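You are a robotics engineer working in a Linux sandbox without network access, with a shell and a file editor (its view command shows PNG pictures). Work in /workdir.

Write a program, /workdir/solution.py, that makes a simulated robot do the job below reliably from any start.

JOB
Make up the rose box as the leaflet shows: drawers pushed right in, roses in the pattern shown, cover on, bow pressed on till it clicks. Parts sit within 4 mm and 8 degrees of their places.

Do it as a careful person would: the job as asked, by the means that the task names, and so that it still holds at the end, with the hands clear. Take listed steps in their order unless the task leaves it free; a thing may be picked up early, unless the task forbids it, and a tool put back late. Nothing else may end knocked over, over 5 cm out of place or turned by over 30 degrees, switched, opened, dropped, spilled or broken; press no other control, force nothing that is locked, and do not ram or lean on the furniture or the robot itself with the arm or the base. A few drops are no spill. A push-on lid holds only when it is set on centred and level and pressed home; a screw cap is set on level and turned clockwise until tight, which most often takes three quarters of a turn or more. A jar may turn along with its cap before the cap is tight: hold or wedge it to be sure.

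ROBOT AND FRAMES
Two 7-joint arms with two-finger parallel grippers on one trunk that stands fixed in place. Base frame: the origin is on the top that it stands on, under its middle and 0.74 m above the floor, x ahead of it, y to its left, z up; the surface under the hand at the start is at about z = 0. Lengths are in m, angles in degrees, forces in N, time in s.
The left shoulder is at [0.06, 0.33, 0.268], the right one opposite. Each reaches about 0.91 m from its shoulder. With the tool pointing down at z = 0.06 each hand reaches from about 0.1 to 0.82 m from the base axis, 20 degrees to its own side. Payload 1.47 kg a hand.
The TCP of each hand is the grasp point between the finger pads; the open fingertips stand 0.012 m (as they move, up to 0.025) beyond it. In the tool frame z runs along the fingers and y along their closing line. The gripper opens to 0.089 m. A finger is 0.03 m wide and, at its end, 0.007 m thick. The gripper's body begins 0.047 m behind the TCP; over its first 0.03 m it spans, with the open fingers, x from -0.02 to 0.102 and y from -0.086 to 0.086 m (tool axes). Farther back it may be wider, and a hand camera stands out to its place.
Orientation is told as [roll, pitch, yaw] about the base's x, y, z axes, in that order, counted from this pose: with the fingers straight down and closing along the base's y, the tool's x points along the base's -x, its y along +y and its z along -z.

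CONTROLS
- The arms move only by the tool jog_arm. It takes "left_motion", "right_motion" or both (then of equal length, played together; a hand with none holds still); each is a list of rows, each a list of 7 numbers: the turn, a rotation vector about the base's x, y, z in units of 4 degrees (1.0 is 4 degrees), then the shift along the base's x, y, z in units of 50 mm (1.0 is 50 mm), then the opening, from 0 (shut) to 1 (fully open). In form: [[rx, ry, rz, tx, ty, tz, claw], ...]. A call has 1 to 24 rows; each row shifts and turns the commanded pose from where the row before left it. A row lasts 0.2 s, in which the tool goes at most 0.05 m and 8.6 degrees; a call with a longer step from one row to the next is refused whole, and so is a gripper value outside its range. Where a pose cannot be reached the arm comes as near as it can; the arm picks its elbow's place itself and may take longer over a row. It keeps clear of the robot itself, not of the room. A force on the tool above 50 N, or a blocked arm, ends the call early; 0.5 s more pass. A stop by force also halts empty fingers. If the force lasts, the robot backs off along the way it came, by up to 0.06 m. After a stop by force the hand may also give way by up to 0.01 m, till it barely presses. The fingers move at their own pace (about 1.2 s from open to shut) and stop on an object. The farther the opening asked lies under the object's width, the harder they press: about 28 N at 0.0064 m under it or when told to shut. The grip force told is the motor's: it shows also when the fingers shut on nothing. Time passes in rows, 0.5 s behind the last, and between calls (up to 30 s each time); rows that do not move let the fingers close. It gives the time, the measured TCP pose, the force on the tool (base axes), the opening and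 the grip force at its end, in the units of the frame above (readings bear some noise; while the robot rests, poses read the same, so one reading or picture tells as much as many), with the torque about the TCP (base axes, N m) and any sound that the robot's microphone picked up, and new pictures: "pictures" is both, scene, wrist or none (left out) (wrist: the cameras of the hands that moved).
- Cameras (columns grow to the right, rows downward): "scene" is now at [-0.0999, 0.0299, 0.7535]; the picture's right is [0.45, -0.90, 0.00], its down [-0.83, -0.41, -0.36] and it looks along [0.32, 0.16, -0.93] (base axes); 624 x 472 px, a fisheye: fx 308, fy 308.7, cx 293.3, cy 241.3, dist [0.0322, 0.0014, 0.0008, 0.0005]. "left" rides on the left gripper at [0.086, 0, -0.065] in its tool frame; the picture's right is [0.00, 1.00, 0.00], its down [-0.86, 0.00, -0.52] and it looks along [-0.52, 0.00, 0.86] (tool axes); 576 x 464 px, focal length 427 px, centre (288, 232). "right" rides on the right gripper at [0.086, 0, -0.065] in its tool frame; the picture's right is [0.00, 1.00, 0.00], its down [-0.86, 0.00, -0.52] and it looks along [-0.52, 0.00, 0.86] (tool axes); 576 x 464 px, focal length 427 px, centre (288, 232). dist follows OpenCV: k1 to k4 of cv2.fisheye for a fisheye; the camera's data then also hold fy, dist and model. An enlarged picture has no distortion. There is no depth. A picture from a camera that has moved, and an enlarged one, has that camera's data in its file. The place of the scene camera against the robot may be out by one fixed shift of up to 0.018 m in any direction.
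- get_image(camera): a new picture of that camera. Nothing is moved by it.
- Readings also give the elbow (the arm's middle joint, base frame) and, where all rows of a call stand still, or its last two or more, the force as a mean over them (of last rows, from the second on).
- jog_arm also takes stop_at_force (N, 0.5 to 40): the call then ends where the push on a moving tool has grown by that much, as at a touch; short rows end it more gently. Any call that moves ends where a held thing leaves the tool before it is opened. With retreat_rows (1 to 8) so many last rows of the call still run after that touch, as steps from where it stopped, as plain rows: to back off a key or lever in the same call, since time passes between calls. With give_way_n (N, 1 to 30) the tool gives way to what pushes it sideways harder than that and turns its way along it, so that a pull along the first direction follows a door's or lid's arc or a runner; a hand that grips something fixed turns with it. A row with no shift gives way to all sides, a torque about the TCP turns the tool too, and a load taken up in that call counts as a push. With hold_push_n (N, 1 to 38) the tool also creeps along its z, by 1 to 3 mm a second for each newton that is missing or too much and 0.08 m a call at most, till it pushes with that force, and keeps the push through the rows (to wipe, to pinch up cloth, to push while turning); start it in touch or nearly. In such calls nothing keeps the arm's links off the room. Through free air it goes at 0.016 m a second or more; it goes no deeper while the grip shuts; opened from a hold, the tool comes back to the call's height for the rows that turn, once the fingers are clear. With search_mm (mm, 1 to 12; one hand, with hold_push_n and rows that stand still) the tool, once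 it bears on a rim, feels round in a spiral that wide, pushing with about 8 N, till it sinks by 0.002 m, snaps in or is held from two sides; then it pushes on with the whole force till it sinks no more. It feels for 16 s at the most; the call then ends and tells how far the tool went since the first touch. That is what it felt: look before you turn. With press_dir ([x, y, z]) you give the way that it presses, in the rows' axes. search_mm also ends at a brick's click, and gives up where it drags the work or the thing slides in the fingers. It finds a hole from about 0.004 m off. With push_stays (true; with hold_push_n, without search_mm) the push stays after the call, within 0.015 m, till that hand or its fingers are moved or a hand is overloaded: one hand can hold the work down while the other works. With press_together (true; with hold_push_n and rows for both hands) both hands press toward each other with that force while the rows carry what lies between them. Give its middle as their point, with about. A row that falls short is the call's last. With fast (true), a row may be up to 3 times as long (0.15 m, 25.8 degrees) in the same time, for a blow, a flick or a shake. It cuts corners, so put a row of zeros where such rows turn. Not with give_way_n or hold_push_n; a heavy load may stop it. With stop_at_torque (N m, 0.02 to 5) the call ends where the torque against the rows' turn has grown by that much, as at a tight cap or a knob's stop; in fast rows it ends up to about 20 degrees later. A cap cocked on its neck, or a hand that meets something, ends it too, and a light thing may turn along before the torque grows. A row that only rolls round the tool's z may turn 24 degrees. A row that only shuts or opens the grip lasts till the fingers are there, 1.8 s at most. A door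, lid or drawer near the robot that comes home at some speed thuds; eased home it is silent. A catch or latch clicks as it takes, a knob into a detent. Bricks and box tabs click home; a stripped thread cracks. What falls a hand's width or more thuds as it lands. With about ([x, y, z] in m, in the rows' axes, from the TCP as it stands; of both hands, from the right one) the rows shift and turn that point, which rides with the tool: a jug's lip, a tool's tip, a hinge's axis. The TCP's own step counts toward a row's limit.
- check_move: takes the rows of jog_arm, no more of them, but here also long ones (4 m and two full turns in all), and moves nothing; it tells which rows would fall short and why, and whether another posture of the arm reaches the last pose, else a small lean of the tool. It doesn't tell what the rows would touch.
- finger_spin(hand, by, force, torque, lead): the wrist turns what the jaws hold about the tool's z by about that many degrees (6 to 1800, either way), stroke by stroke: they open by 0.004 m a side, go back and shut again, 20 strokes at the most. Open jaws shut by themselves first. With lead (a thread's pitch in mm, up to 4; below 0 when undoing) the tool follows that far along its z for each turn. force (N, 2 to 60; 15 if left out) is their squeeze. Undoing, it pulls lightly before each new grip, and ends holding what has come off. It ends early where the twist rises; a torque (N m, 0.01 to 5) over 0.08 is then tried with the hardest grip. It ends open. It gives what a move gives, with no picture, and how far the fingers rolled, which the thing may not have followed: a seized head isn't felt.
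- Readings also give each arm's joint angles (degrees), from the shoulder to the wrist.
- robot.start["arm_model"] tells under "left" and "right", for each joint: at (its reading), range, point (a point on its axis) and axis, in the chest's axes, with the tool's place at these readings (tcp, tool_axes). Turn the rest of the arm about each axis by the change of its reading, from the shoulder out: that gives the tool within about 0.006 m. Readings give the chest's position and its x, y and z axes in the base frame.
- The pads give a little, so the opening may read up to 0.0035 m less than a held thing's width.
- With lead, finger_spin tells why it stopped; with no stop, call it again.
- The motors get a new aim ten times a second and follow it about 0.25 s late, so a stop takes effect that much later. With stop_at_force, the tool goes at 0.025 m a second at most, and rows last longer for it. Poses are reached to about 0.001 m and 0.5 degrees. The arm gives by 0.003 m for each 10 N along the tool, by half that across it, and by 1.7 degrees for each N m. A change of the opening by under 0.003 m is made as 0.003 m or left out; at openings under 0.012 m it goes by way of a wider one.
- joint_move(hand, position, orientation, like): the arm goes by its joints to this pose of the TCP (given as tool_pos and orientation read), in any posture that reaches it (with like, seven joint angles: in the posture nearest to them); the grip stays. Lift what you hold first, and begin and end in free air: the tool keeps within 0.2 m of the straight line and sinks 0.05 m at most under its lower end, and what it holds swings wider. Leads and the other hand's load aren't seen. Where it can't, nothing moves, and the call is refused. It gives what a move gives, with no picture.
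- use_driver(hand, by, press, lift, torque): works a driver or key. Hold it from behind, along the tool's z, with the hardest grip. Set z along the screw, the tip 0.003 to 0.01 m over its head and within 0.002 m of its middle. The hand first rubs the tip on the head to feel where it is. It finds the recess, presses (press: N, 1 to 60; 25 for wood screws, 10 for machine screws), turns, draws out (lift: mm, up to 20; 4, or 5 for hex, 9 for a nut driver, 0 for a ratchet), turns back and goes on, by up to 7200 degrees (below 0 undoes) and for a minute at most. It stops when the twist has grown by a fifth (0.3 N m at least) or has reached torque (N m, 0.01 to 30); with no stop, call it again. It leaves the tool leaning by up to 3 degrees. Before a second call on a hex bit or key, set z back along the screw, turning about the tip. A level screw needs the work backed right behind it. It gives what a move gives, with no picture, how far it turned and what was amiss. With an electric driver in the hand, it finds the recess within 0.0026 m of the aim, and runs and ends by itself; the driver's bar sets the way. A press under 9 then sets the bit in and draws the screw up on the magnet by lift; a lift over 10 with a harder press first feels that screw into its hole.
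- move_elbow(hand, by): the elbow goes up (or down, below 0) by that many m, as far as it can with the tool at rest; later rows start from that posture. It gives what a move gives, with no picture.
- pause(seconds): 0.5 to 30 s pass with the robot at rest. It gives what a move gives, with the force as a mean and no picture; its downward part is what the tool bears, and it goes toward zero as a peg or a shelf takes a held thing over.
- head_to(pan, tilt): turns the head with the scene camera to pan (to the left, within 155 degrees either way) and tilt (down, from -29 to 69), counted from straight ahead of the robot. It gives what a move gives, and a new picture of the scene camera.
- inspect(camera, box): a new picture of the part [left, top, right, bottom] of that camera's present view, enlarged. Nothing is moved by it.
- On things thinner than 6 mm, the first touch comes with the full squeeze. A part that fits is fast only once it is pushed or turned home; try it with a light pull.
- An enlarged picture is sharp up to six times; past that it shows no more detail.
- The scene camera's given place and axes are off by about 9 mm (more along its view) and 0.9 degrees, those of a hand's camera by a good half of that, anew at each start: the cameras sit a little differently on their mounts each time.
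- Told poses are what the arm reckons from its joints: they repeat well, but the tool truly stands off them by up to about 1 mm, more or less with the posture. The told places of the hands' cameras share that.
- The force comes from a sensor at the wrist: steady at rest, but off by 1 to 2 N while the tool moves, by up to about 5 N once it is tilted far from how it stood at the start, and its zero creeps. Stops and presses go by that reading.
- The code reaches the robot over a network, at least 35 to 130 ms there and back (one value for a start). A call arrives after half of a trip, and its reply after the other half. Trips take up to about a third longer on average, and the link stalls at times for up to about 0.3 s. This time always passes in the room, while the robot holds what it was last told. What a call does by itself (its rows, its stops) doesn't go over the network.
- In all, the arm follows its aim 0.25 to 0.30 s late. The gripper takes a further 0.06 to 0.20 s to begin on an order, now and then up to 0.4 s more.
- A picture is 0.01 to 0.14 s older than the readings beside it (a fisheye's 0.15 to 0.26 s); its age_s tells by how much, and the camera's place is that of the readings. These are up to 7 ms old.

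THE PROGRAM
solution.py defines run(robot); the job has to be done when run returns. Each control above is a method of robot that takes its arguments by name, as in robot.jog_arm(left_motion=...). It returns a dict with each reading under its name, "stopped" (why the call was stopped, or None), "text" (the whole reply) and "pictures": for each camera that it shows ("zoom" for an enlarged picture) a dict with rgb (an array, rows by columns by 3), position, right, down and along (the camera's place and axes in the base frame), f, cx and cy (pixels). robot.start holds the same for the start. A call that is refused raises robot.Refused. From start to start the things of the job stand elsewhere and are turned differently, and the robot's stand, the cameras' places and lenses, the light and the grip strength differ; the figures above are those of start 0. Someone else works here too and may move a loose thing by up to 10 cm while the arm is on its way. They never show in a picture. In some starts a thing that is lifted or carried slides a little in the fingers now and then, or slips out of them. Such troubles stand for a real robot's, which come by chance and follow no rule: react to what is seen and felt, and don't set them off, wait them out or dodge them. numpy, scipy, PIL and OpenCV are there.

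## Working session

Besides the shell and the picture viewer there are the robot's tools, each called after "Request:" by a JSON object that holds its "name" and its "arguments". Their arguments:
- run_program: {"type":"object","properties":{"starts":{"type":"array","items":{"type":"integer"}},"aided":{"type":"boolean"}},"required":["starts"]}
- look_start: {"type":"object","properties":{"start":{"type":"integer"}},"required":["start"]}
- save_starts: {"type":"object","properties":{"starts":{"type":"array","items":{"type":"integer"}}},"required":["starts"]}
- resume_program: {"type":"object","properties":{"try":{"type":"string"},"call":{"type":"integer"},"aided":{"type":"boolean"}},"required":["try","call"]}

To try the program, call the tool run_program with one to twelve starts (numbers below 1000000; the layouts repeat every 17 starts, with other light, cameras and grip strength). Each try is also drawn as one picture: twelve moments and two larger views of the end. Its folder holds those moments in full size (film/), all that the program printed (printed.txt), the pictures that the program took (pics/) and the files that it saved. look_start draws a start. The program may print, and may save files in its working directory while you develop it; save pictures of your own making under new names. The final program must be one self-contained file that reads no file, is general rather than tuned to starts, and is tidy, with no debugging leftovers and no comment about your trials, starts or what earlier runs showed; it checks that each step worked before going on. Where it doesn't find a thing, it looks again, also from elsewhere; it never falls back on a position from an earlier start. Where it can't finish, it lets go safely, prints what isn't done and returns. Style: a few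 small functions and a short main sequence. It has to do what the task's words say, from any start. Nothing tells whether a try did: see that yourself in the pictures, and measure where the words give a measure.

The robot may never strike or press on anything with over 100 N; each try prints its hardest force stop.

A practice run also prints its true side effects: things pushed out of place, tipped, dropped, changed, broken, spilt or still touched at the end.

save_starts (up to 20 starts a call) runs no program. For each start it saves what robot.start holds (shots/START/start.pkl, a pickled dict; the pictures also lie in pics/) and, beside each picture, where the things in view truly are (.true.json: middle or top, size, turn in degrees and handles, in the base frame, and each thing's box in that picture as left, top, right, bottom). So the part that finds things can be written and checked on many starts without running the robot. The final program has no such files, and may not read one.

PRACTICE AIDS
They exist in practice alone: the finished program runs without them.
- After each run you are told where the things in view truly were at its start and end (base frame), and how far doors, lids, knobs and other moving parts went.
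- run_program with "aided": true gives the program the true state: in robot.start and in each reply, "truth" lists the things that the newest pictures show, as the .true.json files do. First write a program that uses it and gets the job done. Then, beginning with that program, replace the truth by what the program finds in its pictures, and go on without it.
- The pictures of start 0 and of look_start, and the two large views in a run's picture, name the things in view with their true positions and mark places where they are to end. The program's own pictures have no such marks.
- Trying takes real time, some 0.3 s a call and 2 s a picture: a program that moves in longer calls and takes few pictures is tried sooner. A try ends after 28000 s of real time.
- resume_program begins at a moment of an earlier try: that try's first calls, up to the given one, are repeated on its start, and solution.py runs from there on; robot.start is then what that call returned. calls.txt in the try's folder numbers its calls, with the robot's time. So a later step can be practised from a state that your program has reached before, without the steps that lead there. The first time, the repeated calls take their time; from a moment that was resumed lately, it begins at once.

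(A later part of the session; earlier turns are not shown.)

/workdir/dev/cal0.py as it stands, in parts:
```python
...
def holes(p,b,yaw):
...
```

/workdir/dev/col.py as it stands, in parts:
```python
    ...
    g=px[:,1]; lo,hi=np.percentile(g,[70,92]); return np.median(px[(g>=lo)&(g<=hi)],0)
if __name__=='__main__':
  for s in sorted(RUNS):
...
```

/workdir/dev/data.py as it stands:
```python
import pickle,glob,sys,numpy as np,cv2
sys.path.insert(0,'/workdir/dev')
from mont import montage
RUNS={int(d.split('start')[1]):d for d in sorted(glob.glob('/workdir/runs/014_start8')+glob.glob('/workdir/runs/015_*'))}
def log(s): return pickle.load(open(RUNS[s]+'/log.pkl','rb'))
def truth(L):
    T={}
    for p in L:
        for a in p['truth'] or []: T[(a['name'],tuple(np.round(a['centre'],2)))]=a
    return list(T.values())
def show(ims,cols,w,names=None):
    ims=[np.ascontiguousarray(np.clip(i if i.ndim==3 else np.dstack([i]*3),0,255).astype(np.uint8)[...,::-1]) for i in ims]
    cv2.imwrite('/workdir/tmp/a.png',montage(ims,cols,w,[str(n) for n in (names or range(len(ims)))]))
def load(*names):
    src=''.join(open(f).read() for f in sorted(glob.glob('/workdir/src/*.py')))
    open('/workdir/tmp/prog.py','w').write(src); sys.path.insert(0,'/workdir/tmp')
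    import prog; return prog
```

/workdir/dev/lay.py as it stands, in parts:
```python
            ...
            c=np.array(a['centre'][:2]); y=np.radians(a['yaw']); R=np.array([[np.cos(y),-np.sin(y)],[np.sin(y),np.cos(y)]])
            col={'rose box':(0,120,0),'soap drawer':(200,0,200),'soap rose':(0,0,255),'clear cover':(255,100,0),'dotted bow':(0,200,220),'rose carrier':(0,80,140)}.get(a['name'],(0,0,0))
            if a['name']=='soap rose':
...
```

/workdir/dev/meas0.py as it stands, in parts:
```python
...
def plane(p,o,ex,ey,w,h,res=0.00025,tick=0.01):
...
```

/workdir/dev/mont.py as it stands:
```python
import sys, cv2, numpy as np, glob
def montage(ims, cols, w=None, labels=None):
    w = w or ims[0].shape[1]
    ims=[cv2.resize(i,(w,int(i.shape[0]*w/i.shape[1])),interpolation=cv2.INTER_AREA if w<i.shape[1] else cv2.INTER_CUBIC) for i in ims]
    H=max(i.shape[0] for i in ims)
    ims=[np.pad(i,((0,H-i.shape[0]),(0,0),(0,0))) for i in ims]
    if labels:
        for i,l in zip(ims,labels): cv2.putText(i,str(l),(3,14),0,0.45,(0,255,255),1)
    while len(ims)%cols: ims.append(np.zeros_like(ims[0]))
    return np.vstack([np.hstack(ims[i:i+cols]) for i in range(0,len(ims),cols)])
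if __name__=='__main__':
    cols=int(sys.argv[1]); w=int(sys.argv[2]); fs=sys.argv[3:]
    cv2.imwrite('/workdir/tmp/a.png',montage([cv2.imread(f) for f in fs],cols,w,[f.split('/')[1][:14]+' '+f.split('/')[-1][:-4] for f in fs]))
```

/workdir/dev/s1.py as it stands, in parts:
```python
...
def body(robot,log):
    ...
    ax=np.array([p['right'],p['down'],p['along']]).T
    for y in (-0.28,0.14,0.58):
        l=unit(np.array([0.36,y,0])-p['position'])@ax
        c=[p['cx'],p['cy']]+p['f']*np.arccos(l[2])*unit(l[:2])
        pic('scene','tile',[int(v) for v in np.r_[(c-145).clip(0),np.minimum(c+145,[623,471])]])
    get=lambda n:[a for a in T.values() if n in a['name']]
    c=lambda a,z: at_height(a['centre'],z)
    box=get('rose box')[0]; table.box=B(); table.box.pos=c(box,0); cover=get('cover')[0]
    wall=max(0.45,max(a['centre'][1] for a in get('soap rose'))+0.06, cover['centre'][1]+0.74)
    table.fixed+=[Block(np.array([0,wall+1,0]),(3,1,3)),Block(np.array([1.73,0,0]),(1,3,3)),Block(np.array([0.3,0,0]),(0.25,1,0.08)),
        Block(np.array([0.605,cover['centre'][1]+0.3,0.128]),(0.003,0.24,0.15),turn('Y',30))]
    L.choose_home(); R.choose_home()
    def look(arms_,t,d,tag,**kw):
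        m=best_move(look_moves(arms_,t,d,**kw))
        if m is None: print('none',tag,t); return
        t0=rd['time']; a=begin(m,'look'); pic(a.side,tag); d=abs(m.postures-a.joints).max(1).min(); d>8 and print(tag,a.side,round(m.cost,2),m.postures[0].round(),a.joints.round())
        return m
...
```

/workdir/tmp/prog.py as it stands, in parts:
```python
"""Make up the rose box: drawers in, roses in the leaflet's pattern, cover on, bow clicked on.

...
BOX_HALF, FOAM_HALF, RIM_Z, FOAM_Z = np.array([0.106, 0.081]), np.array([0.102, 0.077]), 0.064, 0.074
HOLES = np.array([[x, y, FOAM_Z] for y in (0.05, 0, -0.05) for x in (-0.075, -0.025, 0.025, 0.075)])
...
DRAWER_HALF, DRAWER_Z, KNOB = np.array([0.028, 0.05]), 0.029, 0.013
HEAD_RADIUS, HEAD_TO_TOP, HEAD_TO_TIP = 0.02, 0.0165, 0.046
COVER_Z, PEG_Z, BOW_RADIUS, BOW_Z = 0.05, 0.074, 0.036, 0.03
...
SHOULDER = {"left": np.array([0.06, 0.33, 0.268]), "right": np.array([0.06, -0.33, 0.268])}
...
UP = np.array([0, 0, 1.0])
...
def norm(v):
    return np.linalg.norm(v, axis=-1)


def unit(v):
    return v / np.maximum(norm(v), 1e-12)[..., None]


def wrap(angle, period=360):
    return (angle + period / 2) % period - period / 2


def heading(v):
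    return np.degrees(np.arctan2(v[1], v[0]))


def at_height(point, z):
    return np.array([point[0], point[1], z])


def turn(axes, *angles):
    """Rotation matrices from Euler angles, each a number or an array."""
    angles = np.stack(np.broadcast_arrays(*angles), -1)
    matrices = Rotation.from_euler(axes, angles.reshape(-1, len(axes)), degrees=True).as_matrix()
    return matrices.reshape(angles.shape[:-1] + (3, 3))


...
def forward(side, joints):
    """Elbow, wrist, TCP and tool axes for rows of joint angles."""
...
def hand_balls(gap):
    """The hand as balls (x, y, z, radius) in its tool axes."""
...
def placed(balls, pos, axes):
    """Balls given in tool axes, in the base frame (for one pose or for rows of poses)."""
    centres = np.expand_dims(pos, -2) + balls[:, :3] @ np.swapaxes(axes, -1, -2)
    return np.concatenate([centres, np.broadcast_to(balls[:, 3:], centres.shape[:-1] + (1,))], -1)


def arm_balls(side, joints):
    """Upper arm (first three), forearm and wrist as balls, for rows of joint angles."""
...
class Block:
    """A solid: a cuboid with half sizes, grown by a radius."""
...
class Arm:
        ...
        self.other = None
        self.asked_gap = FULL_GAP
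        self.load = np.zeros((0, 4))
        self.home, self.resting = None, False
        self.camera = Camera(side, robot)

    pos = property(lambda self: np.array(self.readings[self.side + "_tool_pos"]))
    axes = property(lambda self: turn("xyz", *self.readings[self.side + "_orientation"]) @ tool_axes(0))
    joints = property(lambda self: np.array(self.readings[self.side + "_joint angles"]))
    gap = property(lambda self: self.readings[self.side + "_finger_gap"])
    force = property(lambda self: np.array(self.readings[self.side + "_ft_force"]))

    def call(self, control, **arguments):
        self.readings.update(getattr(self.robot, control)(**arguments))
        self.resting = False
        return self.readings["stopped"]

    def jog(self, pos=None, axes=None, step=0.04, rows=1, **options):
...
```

View /workdir/tmp/a.png

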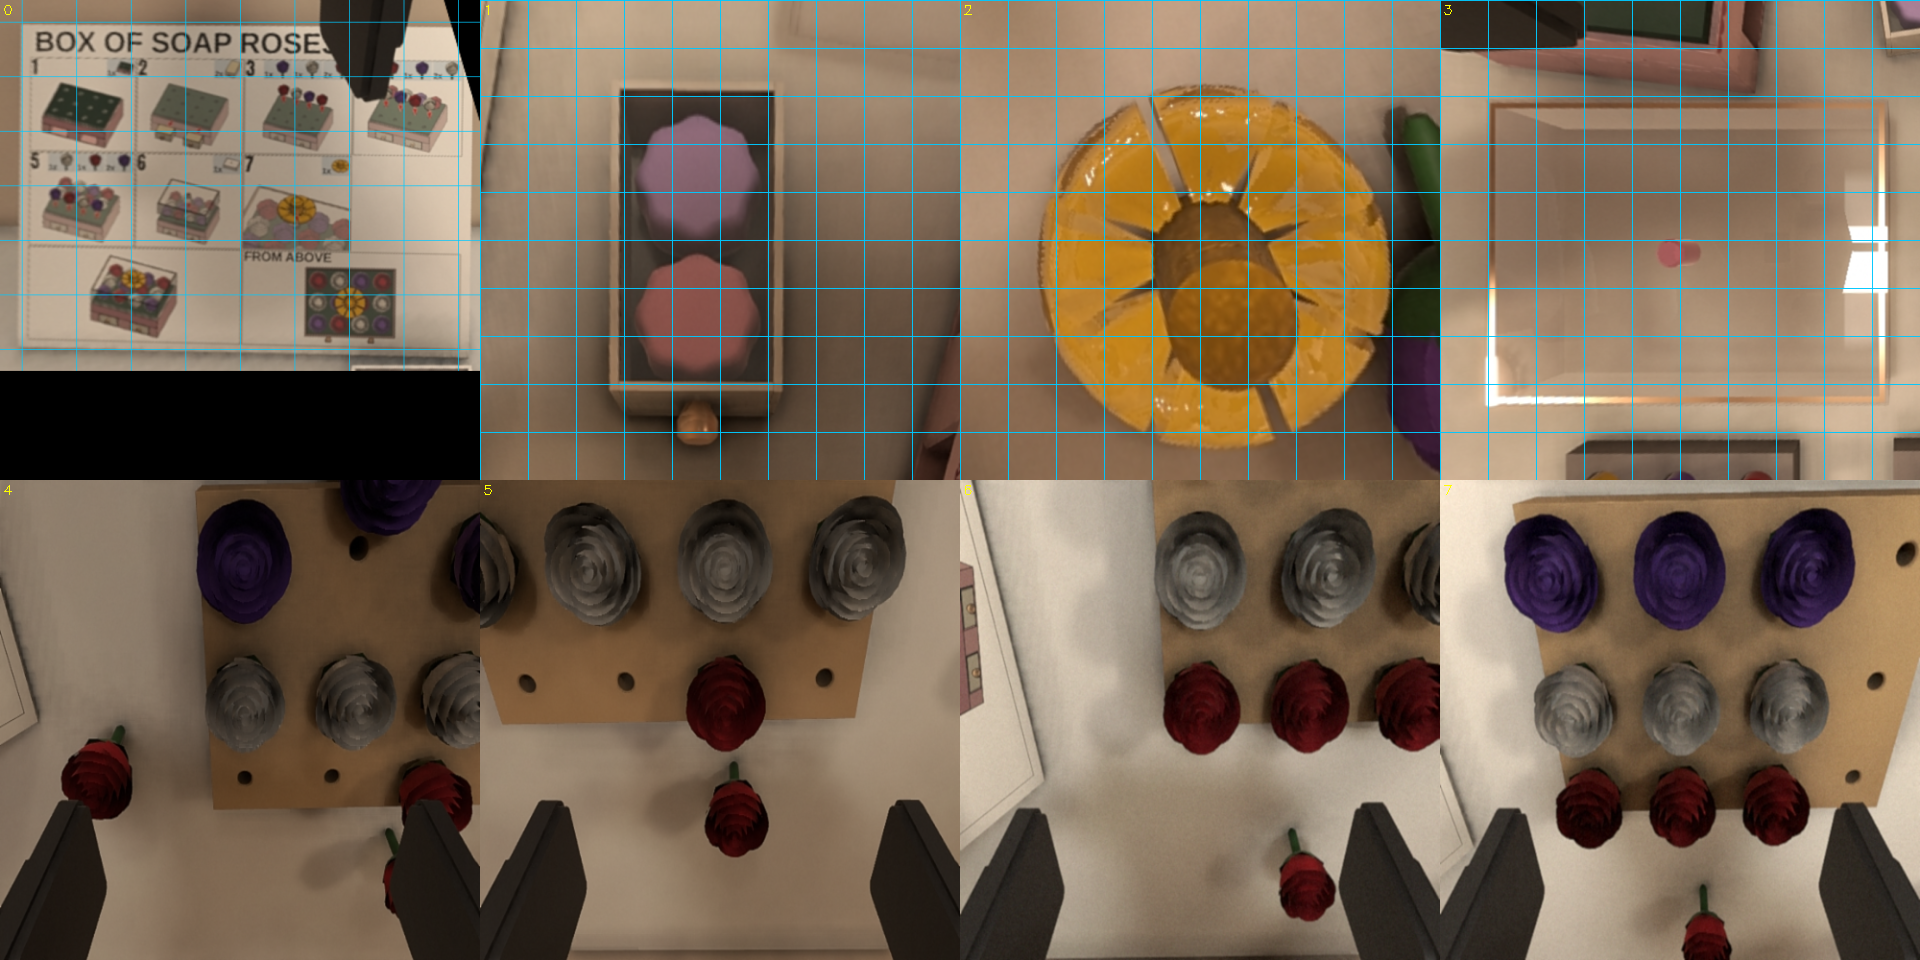

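```bash
cd /workdir && cat > src/15_camera.py <<'E'


# ---------------------------------------------------------------- pictures

def ramp(value, none, full):
    return ((value - none) / (full - none)).clip(0, 1)


# How much a pixel looks like something, from its log red/green (a), log blue/green (b) and lightness.
CHANNELS = {
    "light": lambda a, b, light: light,
    "red": lambda a, b, light: ramp(a - abs(b), 0.35, 0.6),
    "purple": lambda a, b, light: ramp(b, 0.2, 0.4) * ramp(a, 0, 0.1) * ramp(light, 0.6, 0.45),
    "white": lambda a, b, light: ramp(np.hypot(a, 0.7 * b), 0.2, 0.12) * ramp(light, 0.8, 0.55) * ramp(light, 0.06, 0.12),
    "green": lambda a, b, light: ramp(-a - b, 0.45, 0.65) * ramp(-a, 0.1, 0.2),
    "foam": lambda a, b, light: ramp(-a - 0.5 * b, 0.05, 0.17) * ramp(light, 0.8, 0.6),
    "yellow": lambda a, b, light: ramp(-b, 0.5, 0.75) * ramp(a, -0.1, 0),
    "pink": lambda a, b, light: ramp(a, 0.12, 0.22) * ramp(b, 0, 0.08) * ramp(a - b, 0, 0.08) * ramp(light, 0.2, 0.3),
    "lilac": lambda a, b, light: ramp(b - a, 0, 0.08) * ramp(b, 0.1, 0.2) * ramp(light, 0.2, 0.3) * ramp(a, 0, 0.05),
    "copper": lambda a, b, light: ramp(a - b, 0, 0.4),
    "brown": lambda a, b, light: ramp(a - b, 0.3, 0.45) * ramp(-b, 0.12, 0.22),
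    "wall": lambda a, b, light: ramp(a - b, 0.1, 0.22),
    "ink": lambda a, b, light: ramp(light, 0.8, 0.55),
}


def square(middle, count, step):
    """A level grid of points round the middle: rows go along x, columns along y."""
    offsets = np.arange(-count, count + 1) * step
    return middle + np.stack(np.broadcast_arrays(offsets[:, None], offsets[None], 0.0), -1)


class Camera:
    """A camera with what has been learnt of it: how it sits on its mount, and its colour cast."""

    def __init__(self):
        self.mount = np.zeros(7)  # turn (radians) and shift in its own axes, share of focal length
        self.casts = []

    def white(self, rgb):
        """The table's colour in a picture: the bright part of it, with the cast of the first pictures."""
        pixels = rgb[::6, ::6].reshape(-1, 3)
        low, high = np.percentile(pixels[:, 1], [72, 94])
        bright = np.median(pixels[(pixels[:, 1] >= low) & (pixels[:, 1] <= high)], axis=0)
        self.casts.append(bright)
        usual = np.median(self.casts[:9], axis=0)
        return usual * max(bright[1] / usual[1], 0.85)


class View:
    """A picture, and the way between its pixels and the base frame."""

    def __init__(self, camera, picture):
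        self.camera, self.picture = camera, picture
        rgb = cv2.GaussianBlur(np.asarray(picture["rgb"], np.float32), (0, 0), 0.8)
        rgb /= camera.white(rgb)
        red, green, blue = np.log(rgb + 0.04).transpose(2, 0, 1)
        self.colour = red - green, blue - green, rgb.mean(2)
        self.channels = {"seen": (np.asarray(picture["rgb"]).max(2) > 0).astype(np.float32)}
        self.channels["seen"] = cv2.morphologyEx(self.channels["seen"], cv2.MORPH_CLOSE, np.ones((9, 9)))
        self.centre = np.array([picture["cx"], picture["cy"]])
        self.told_axes = np.array([picture["right"], picture["down"], picture["along"]], float).T

    eye = property(lambda self: self.picture["position"] + self.told_axes @ self.camera.mount[3:6])
    axes = property(lambda self: self.told_axes @ Rotation.from_rotvec(self.camera.mount[:3]).as_matrix())
    focal = property(lambda self: self.picture["f"] * (1 + self.camera.mount[6]))

    def pixels(self, points):
        local = (points - self.eye) @ self.axes
        return self.centre + self.focal * local[..., :2] / local[..., 2:].clip(1e-3)

    def rays(self, pixels):
        flat = (np.asarray(pixels, float) - self.centre) / self.focal
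        return unit(np.concatenate([flat, np.ones_like(flat[..., :1])], -1) @ self.axes.T)

    def onto(self, points, z):
        """Where the points appear on a level plane."""
        return self.eye + (points - self.eye) * (z - self.eye[2]) / (points - self.eye)[..., 2:]

    def channel(self, name):
        if name not in self.channels:
            self.channels[name] = CHANNELS[name](*self.colour).astype(np.float32)
        return self.channels[name]

    def sample(self, name, points):
        """A channel's values at a grid of points."""
        border = cv2.BORDER_CONSTANT if name == "seen" else cv2.BORDER_REPLICATE
        where = self.pixels(points).clip(-9, 9999).astype(np.float32)
        return cv2.remap(self.channel(name), where, None, cv2.INTER_LINEAR, borderMode=border)

    def outline(self, points):
        return cv2.convexHull(self.pixels(points).clip(-9999, 9999).astype(np.int32))

    def hide(self, balls):
        """Marks what lies behind the hull of some balls as not seen."""
        balls = balls[(balls[:, :3] - self.eye) @ self.axes[:, 2] > balls[:, 3]]
        if len(balls):
            rim = turn("Z", np.arange(0, 360, 30))[:, :, 0] @ self.axes.T
            points = balls[:, None, :3] + (1.15 * balls[:, None, 3:] + 0.002) * rim
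            cv2.fillConvexPoly(self.channels["seen"], self.outline(points.reshape(-1, 3)), 0)


def flatten(pictures, step=0.0015):
    """Joins pictures that were taken from one place into one that looks straight down on the table."""
    grid = square(np.array([0.38, 0.22, 0]), int(0.82 / step), step)
    grid = grid[abs(grid[:, 0, 0] - 0.4) < 0.47]
    rgb, nearest = np.zeros(grid.shape, np.uint8), np.ones(grid.shape[:2])
    for picture in pictures:
        view = View(Camera(), picture)
        pixels = view.pixels(grid).astype(np.float32)
        off = abs(2 * pixels / picture["rgb"].shape[1::-1] - 1).max(-1) + 0.01
        rgb[off < nearest] = cv2.remap(picture["rgb"], pixels, None, cv2.INTER_LINEAR)[off < nearest]
        nearest = np.minimum(nearest, off)
    row, column = (view.eye - grid[0, 0])[:2] / step
    return dict(rgb=rgb, position=view.eye, right=(0, 1, 0), down=(1, 0, 0), along=(0, 0, -1),
                f=view.eye[2] / step, cx=column, cy=row)
E
cat > src/16_things.py <<'E'


# ---------------------------------------------------------------- things and how they are found

def disc(x, y, *rings):
    """Points on level circles, each given as (radius, z)."""
    circle = turn("Z", np.arange(0, 360, 15))[:, :, 0]
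    return np.concatenate([radius * circle + [x, y, z] for radius, z in rings])


def slab(x, y, half, *heights):
    return np.array([[x + sx * half[0], y + sy * half[1], z] for sx in (-1, 1) for sy in (-1, 1) for z in heights])


def rose_shape(colour):
    return [("green", disc(0, 0, (0.002, -HEAD_TO_TIP), (0.0033, -0.044), (0.0033, -0.019))),
            ("green", disc(0, 0, (0.005, -0.02), (0.012, -0.016), (0.017, -0.009))),
            (colour, disc(0, 0, (0.0165, -0.009), (0.0198, 0), (0.0195, 0.008), (0.012, HEAD_TO_TOP)))]


COLOURS = ("red", "white", "purple")
SHEET = turn("Y", 30.5) @ np.array([[0, 0, 1], [0, 1, 0], [1, 0, 0]])  # from (up the sheet, to the left, 0)

# Each kind as convex parts with the channel that shows them, in the thing's own axes.
SHAPES = {
    "box": [("foam", slab(0, 0, FOAM_HALF, RIM_Z, FOAM_Z))],
    "drawer": [("pink", disc(0, -0.0222, (0.018, 0.025))), ("lilac", disc(0, 0.0222, (0.018, 0.025)))],
    "cover": [("copper", slab(s * 0.1035, 0, (0.0018, 0.08), COVER_Z)) for s in (-1, 1)]
             + [("copper", slab(0, s * 0.0785, (0.105, 0.0018), COVER_Z)) for s in (-1, 1)],
    "bow": [("yellow", disc(0, 0, (BOW_RADIUS, 0.001), (BOW_RADIUS - 0.002, 0.01)))],
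    "rack": [("brown", slab(0, 0, (0.08, 0.109), 0, 0.034))],
    "leaflet": [("ink", part @ SHEET.T) for part in (
        slab(0.0425, -0.101, (0.0315, 0.041), 0), disc(0.048, 0.098, (0.036, 0)), disc(0.126, 0.147, (0.03, 0)),
        disc(0.125, 0.048, (0.028, 0)), slab(0.116, -0.052, (0.026, 0.049), 0))],
    **{colour: rose_shape(colour) for colour in COLOURS},
}
YAWS = {"box": np.arange(-90, 90, 3), "cover": np.arange(-90, 90, 2), "rack": np.arange(-90, 90, 4),
        "drawer": np.arange(-180, 180, 10), "leaflet": np.arange(-20, 21, 4), "bow": [0]}


@dataclass(eq=False)
class Thing:
    """Something on the table. Its place is the middle of its foot, or of its head for a rose."""
    kind: str
    pos: np.ndarray
    axes: np.ndarray = field(default_factory=lambda: np.eye(3))
    score: float = 0.0

    yaw = property(lambda self: heading(self.axes[:, 0]))
    tilt = property(lambda self: np.degrees(np.arccos(self.axes[2, 2].clip(-1, 1))))

    def place(self, points):
        return self.pos + np.asarray(points) @ self.axes.T

    def local(self, points):
        return (points - self.pos) @ self.axes

    def solids(self):
        if self.kind == "leaflet":
            return [Block(self.place(SHEET @ [0.148, 0, 0]), (0.15, 0.207, 0.002), self.axes @ SHEET)]
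        blocks = {  # middle, half sizes, radius
            "box": [((0, 0, 0), (*BOX_HALF, FOAM_Z), 0)],
            "drawer": [((0, 0, 0), (*DRAWER_HALF, DRAWER_Z), 0), ((0, -0.056, 0.015), (0, 0, 0), 0.007)],
            "cover": [((0, 0, 0), (*BOX_HALF, COVER_Z), 0), ((0, 0, 0), (0, 0, PEG_Z - 0.007), 0.007)],
            "bow": [((0, 0, -0.02), (0, 0, 0), 0.043), ((0, 0, 0), (0, 0, 0.018), 0.012)],
            "rack": [((0, 0, 0), (0.08, 0.109, 0.034), 0)],
        }.get(self.kind, [((0, 0, 0), (0, 0, 0), HEAD_RADIUS), ((0, 0, -0.03), (0, 0, 0.013), 0.0035)])
        return [Block(self.place(middle), half, self.axes, radius) for middle, half, radius in blocks]


def edges(image):
    """Positive just inside the bright parts of an image, negative just outside."""
    return -cv2.Laplacian(cv2.GaussianBlur(image, (0, 0), 1.5), cv2.CV_32F)


def draw(view, thing, z, count, step):
    """How a thing would look on a level grid round it, for each of its channels."""
    parts = [(channel, thing.place(points)) for channel, points in SHAPES[thing.kind]]
    images = {channel: np.zeros((2 * (2 * count + 1),) * 2, np.uint8) for channel, _ in parts}
    for channel, points in sorted(parts, key=lambda part: part[1].mean(0) @ (view.eye - thing.pos)):
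        cells = 2 * ((view.onto(points, z) - thing.pos)[:, 1::-1] / step + count) + 0.5
        hull = cv2.convexHull(np.round(16 * cells).astype(np.int32))
        for name, image in images.items():
            cv2.fillConvexPoly(image, hull, 255 * (name == channel), cv2.LINE_8, 4)
    return {name: cv2.resize(image / np.float32(255), None, fx=0.5, fy=0.5, interpolation=cv2.INTER_AREA)
            for name, image in images.items()}


def search(views, guesses, reach, step, count=1, pull=0.0):
    """Slides the guesses for a thing over the views by up to reach, and gives the best matches.

    The guesses share their x and y. A match scores 1 if all its outline is there; pull is taken from
    the score of one that lies at the full reach.
    """
    first = guesses[0]
    points = np.concatenate([guess.place(points) for guess in guesses for _, points in SHAPES[first.kind]])
    z, span = points[:, 2].mean(), int(reach / step) + 1
    size = int(max(abs(view.onto(points, z) - first.pos)[:, :2].max() for view in views) / step) + 6
    grid = square(at_height(first.pos, z), span + size, step)
    seen = [cv2.erode(view.sample("seen", grid), np.ones((5, 5))) for view in views]
    maps = [{name: edges(view.sample(name, grid)) * mask for name, _ in SHAPES[first.kind]}
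            for view, mask in zip(views, seen)]
    scores, weights = np.zeros((len(guesses), 2 * span + 1, 2 * span + 1), np.float32), np.zeros(len(guesses))
    for (i, guess), (view, shown) in product(enumerate(guesses), zip(views, maps)):
        for name, image in draw(view, guess, z, size, step).items():
            scores[i] += cv2.matchTemplate(shown[name], image, cv2.TM_CCORR)
            weights[i] += (edges(image) * image).sum()
    shifts = square(np.zeros(3), span, step)
    scores /= np.sqrt(weights * weights.mean())[:, None, None].astype(np.float32)
    best = scores.max(0) - pull * norm(shifts) / reach
    matches = []
    for _ in range(count):
        row, column = np.array(np.unravel_index(best[1:-1, 1:-1].argmax(), (2 * span - 1,) * 2)) + 1
        i = scores[:, row, column].argmax()
        between = [np.clip((high - low) / max(2 * (2 * middle - low - high), 1e-6), -0.5, 0.5) for low, middle, high in
                   (scores[i, row - 1:row + 2, column], scores[i, row, column - 1:column + 2])]
        matches.append(replace(guesses[i], pos=guesses[i].pos + shifts[row, column] + step * np.r_[between, 0],
                               score=float(scores[i, row, column] * np.sqrt(weights.mean() / weights[i]))))
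        best[norm(shifts - shifts[row, column]) < 0.03] = -1
    return matches


def turned(thing, angles):
    return [replace(thing, axes=turn("Z", angle) @ thing.axes) for angle in angles]


def refine(view, thing):
    """A thing's place and yaw, from a guess that is within about 0.015 m and 5 degrees."""
    spread = {"bow": 0, "drawer": 3}.get(thing.kind, 1)
    for reach, step, angle in ((0.02, 0.002, 1), (0.004, 0.0008, 0.2)):
        thing = search([view], turned(thing, np.unique(np.arange(-6, 7) * angle * spread)), reach, step)[0]
    return thing


def find(view, kind, middle, reach, count=1):
    """The best matches for things of a kind anywhere within reach of a place."""
    guesses = turned(Thing(kind, middle), YAWS[kind])
    return [refine(view, match) for match in search([view], guesses, reach, 0.003, count)]


def rose_guesses(colour, place, floor, tilts=(80, 135, 180), headings=range(0, 360, 20)):
    """A rose at a place, standing or tipped with its head toward each of the headings."""
    guesses = [Thing(colour, at_height(place, floor + 0.019), turn("ZY", way, tilt))
               for tilt in tilts for way in (headings if tilt < 180 else [0])]
    return guesses


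def find_holes(view, box):
    """The holes of the foam that show empty, as {number: place}."""
    found = {}
    for number, hole in enumerate(box.place(HOLES)):
        grid = square(hole - 0.0015 * UP, 44, 0.0005)
        light = view.sample("light", grid)
        foam = view.sample("foam", grid) * view.sample("seen", grid) > 0.5
        if foam.mean() < 0.25:
            continue
        labels, count = ndimage.label(light < 0.55 * np.median(light[foam]))
        for blob in (labels == label for label in range(1, count + 1)):
            if not 130 < blob.sum() < 480:
                continue
            middle = grid[blob].mean(0)
            away = norm(grid - middle)
            ring = (away > 0.0065) & (away < 0.008)
            if norm(middle - hole) < 0.014 and away[blob].max() < 0.0068 and foam[ring].mean() > 0.7:
                found[number] = middle
    return found


def fit_to_holes(box, holes):
    """The box moved onto its holes as found; they set its yaw too where they lie far enough apart."""
    model, found = box.place(HOLES[list(holes)]), np.array(list(holes.values()))
    a, b = (points[:, 0] - points[:, 0].mean() + 1j * (points[:, 1] - points[:, 1].mean()) for points in (model, found))
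    box = turned(box, [np.angle((b * a.conj()).sum(), deg=True) if abs(a).max() > 0.04 else 0])[0]
    return replace(box, pos=box.pos + at_height((found - box.place(HOLES[list(holes)])).mean(0), 0))


def calibrate(camera, sightings, box):
    """Sets the camera's mount so that its sightings (view, hole numbers, pixels) agree; gives the box."""
    def posed(x):
        return replace(box, pos=box.pos + at_height(x[7:9], 0), axes=turn("Z", x[9]) @ box.axes)

    def errors(x):
        camera.mount = x[:7]
        misses = [(view.pixels(posed(x).place(HOLES[numbers] - 0.0015 * UP)) - pixels).ravel()
                  for view, numbers, pixels in sightings]
        return np.concatenate(misses + [0.4 * x[:7] / np.repeat([0.01, 0.005, 0.006], [3, 3, 1])])

    fit = optimize.least_squares(errors, np.r_[camera.mount, 0, 0, 0], loss="soft_l1",
                                 x_scale=np.repeat([0.01, 0.005, 1], [3, 6, 1]))
    camera.mount = fit.x[:7]
    return posed(fit.x)
E
cat > dev/v1.py <<'E'
import sys,time; sys.path.insert(0,'/workdir/dev')
from data import *
P=load(); from prog import *
NAME={'box':'rose box','drawer':'soap drawer','cover':'clear cover','bow':'dotted bow','rack':'rose carrier'}
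def hide_robot(v,st):
    for side in ('left','right'):
        q=np.array(st[side+'_joint angles']); links=arm_balls(side,q)[0]; hb=hand_balls(st[side+'_finger_gap'])
        hand=placed(hb,*[a[0] for a in forward(side,q)[2:]])
        chain=np.r_[[[*SHOULDER[side][:2],0,0.06]],links,hand[[4,3,0]]]
        for i in range(len(chain)-1): v.hide(chain[i:i+2])
        for s in (-1,1): v.hide(hand[(s*hb[:,1]>0)&(hb[:,0]<0.05)&(hb[:,2]>-0.06)])
def scene(L):
    v=View(Camera(),flatten([p for p in L if p['tag']=='tile'])); hide_robot(v,L[1]['st']); return v
def err(t,T,off=0):
    c=[a for a in T if NAME.get(t.kind,'soap rose')==a['name']]
    if not c: return f'{t.kind} {t.score:.2f} at {t.pos[:2].round(3)} {t.yaw:.0f}'
    pos=t.place([0,-0.0065,0]) if t.kind=='drawer' else t.place([0,0,-0.0148]) if t.kind in COLOURS else t.pos
    a=min(c,key=lambda a:norm(a['centre'][:2]-pos[:2]-off)); d=(pos[:2]+off-a['centre'][:2])*1000
    y='' if t.kind=='bow' else f" t{t.tilt:.0f}/{a['tilt']}" if t.kind in COLOURS else f" {wrap(t.yaw-a['yaw'],360 if t.kind=='drawer' else 180):.1f}"
    return f"{t.kind[:3]} {t.score:.2f} ({d[0]:.1f},{d[1]:.1f}{y})"
if __name__=='__main__':
  for s in sorted(RUNS):
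    L=log(s); T=truth(L); t0=time.time(); v=scene(L); out=[]
    mid=np.array([0.35,0.15,0])
    for kind,n in (('box',1),('cover',1),('drawer',3),('bow',2),('rack',1),('leaflet',1)):
        for t in find(v,kind,mid if kind!='leaflet' else np.array([0.55,0.15,0]),0.6,n): out.append(err(t,T) if kind!='leaflet' else f'leaf {t.score:.2f} {t.pos[:2].round(3)} {t.yaw:.1f}')
    print(s,f'{time.time()-t0:.1f}s',' '.join(out).replace('.0,',',').replace(' at ',' '))
E
python3 dev/v1.py
```

```text
0 1.3s box 0.43 (23.7,-15.7 -0.6) cov 0.15 (-43.1,428.9 -5.0) dra 0.32 (41.1,-19.2 -10.6) dra 0.33 (41.3,-38.2 9.0) dra 0.18 (65,-66.6 -113.6) bow 0.34 [0.484 0.052] 0 bow 0.13 [ 0.788 -0.129] 0 rack 0.29 [0.279 0.137] 84 leaf 0.15 [ 0.616 -0.048] -2.4
1 1.2s box 0.61 (14.2,-1.0 -0.4) cov 0.18 (27.8,462.1 0.4) dra 0.35 (13.2,-1.4 -1.2) dra 0.34 (14.3,-5.4 7.6) dra 0.18 (6.6,11.5 -85.8) bow 0.22 [0.481 0.031] 0 bow 0.12 [ 0.736 -0.111] 0 rack 0.37 [0.377 0.165] -89 leaf 0.24 [ 0.573 -0.035] 0.8
4 1.2s box 0.73 (14.7,10.0 0.0) cov 0.16 (56.1,449.5 4.4) dra 0.35 (19.8,9.9 -1.6) dra 0.37 (18.2,5.9 -11.0) dra 0.29 (-184.4,-141.6 -173.4) bow 0.21 (19.7,13.7) bow 0.14 (-42,-640.7) rack 0.52 [0.393 0.367] -90 leaf 0.20 [0.581 0.188] -1.0
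5 1.2s box 0.72 (7.9,2.4 0.0) cov 0.08 (70.6,-353.3 89.2) dra 0.33 (12,-2.8 0.6) dra 0.34 (7.1,-8.8 -0.2) dra 0.25 (-88.3,-230.1 -174.8) bow 0.25 (10.1,0.4) bow 0.14 (-121.8,-797.6) rack 0.24 [ 0.278 -0.387] 0 leaf 0.21 [0.57  0.392] 6.2
6 1.2s box 0.61 (17,2.9 -0.4) cov 0.13 (48.5,475.1 3.6) dra 0.32 (31.8,-7.9 -7.6) dra 0.33 (23.5,0.8 -8.4) dra 0.18 (37.3,-35.0 -66.6) bow 0.22 [0.453 0.017] 0 bow 0.11 [ 0.761 -0.02 ] 0 rack 0.35 [0.366 0.169] -88 leaf 0.15 [0.586 0.041] 1.8
7 1.2s box 0.56 (37,6.4 0.2) cov 0.11 (117.4,-369.1 -81.0) dra 0.35 (40.3,0.0 -1.4) dra 0.34 (43.3,2.8 -2.4) dra 0.24 (-75.1,-170.4 174.0) bow 0.27 (41.4,8.1) bow 0.14 (296.9,33.7) rac 0.28 (-35.2,-831.1 89.8) leaf 0.18 [0.603 0.404] 0.8
8 1.2s box 0.58 (-0.7,7.6 -0.4) cov 0.15 (0.3,3.5 -0.6) dra 0.36 (-3.1,-3.1 0.0) dra 0.36 (1.8,2.0 -2.6) dra 0.24 (-101.3,-192.7 -168.4) bow 0.19 (6.6,10.7) bow 0.18 (-168,-723.0) rac 0.27 (2.1,12.7 -0.6) leaf 0.22 [0.57 0.36] 0.8
9 1.2s box 0.84 (4.5,-20.6 -0.4) cov 0.18 (-20.1,436.2 -0.2) dra 0.33 (8.5,-19.0 -8.6) dra 0.30 (8.3,-32.9 -0.6) dra 0.19 (-47.5,-28.2 151.0) bow 0.21 [ 0.474 -0.016] 0 bow 0.12 [ 0.73  -0.128] 0 rack 0.40 [0.339 0.135] -90 leaf 0.21 [ 0.567 -0.048] 0.4
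10 1.2s box 0.61 (-8.3,11.2 1.2) cov 0.17 (30,419.7 -1.8) dra 0.38 (-10.9,13.4 2.0) dra 0.35 (-6.7,19.0 2.4) dra 0.22 (-55.7,49.6 -166.2) bow 0.19 [0.386 0.029] 0 bow 0.11 [ 0.707 -0.08 ] 0 rack 0.40 [0.324 0.17 ] -89 leaf 0.20 [ 0.547 -0.007] 1.8
12 1.2s box 0.77 (2.5,4.4 -0.6) cov 0.18 (9.5,463.1 10.8) dra 0.35 (5.6,3.5 -2.6) dra 0.33 (0.3,-3.2 -0.4) dra 0.22 (-57.6,-4.3 -179.4) bow 0.23 [ 0.491 -0.01 ] 0 bow 0.10 [0.728 0.048] 0 rack 0.38 [0.336 0.163] -90 leaf 0.19 [0.565 0.087] -0.2
13 1.2s box 0.79 (13.1,5.4 -0.2) cov 0.20 (33.4,478.3 14.0) dra 0.32 (15.2,6.6 0.8) dra 0.31 (18,1.2 3.2) dra 0.20 (22.8,44.5 90.8) bow 0.23 [ 0.476 -0.013] 0 bow 0.11 [ 0.735 -0.094] 0 rack 0.40 [0.389 0.173] -82 leaf 0.22 [ 0.572 -0.019] 0.2
15 1.2s box 0.64 (-13.5,34.2 0.6) cov 0.17 (-11.4,27.6 0.2) dra 0.38 (-12.3,25.3 -0.8) dra 0.37 (-10.7,35.7 -2.0) dra 0.26 (-154.7,-134.6 166.2) bow 0.22 (-12.7,38.6) bow 0.12 (228.4,8.9) rack 0.26 [ 0.256 -0.451] 0 leaf 0.20 [0.549 0.31 ] 2.8
16 1.2s box 0.50 (-11,-24.4 0.0) cov 0.17 (-14.4,-29.9 -0.6) dra 0.38 (-17.4,-24.3 -0.6) dra 0.36 (-18.2,-23.1 0.2) dra 0.21 (-56.4,-54.4 115.8) bow 0.17 [ 0.471 -0.013] 0 bow 0.11 [ 0.692 -0.09 ] 0 rack 0.27 [0.329 0.126] -89 leaf 0.22 [ 0.535 -0.017] 1.8
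```

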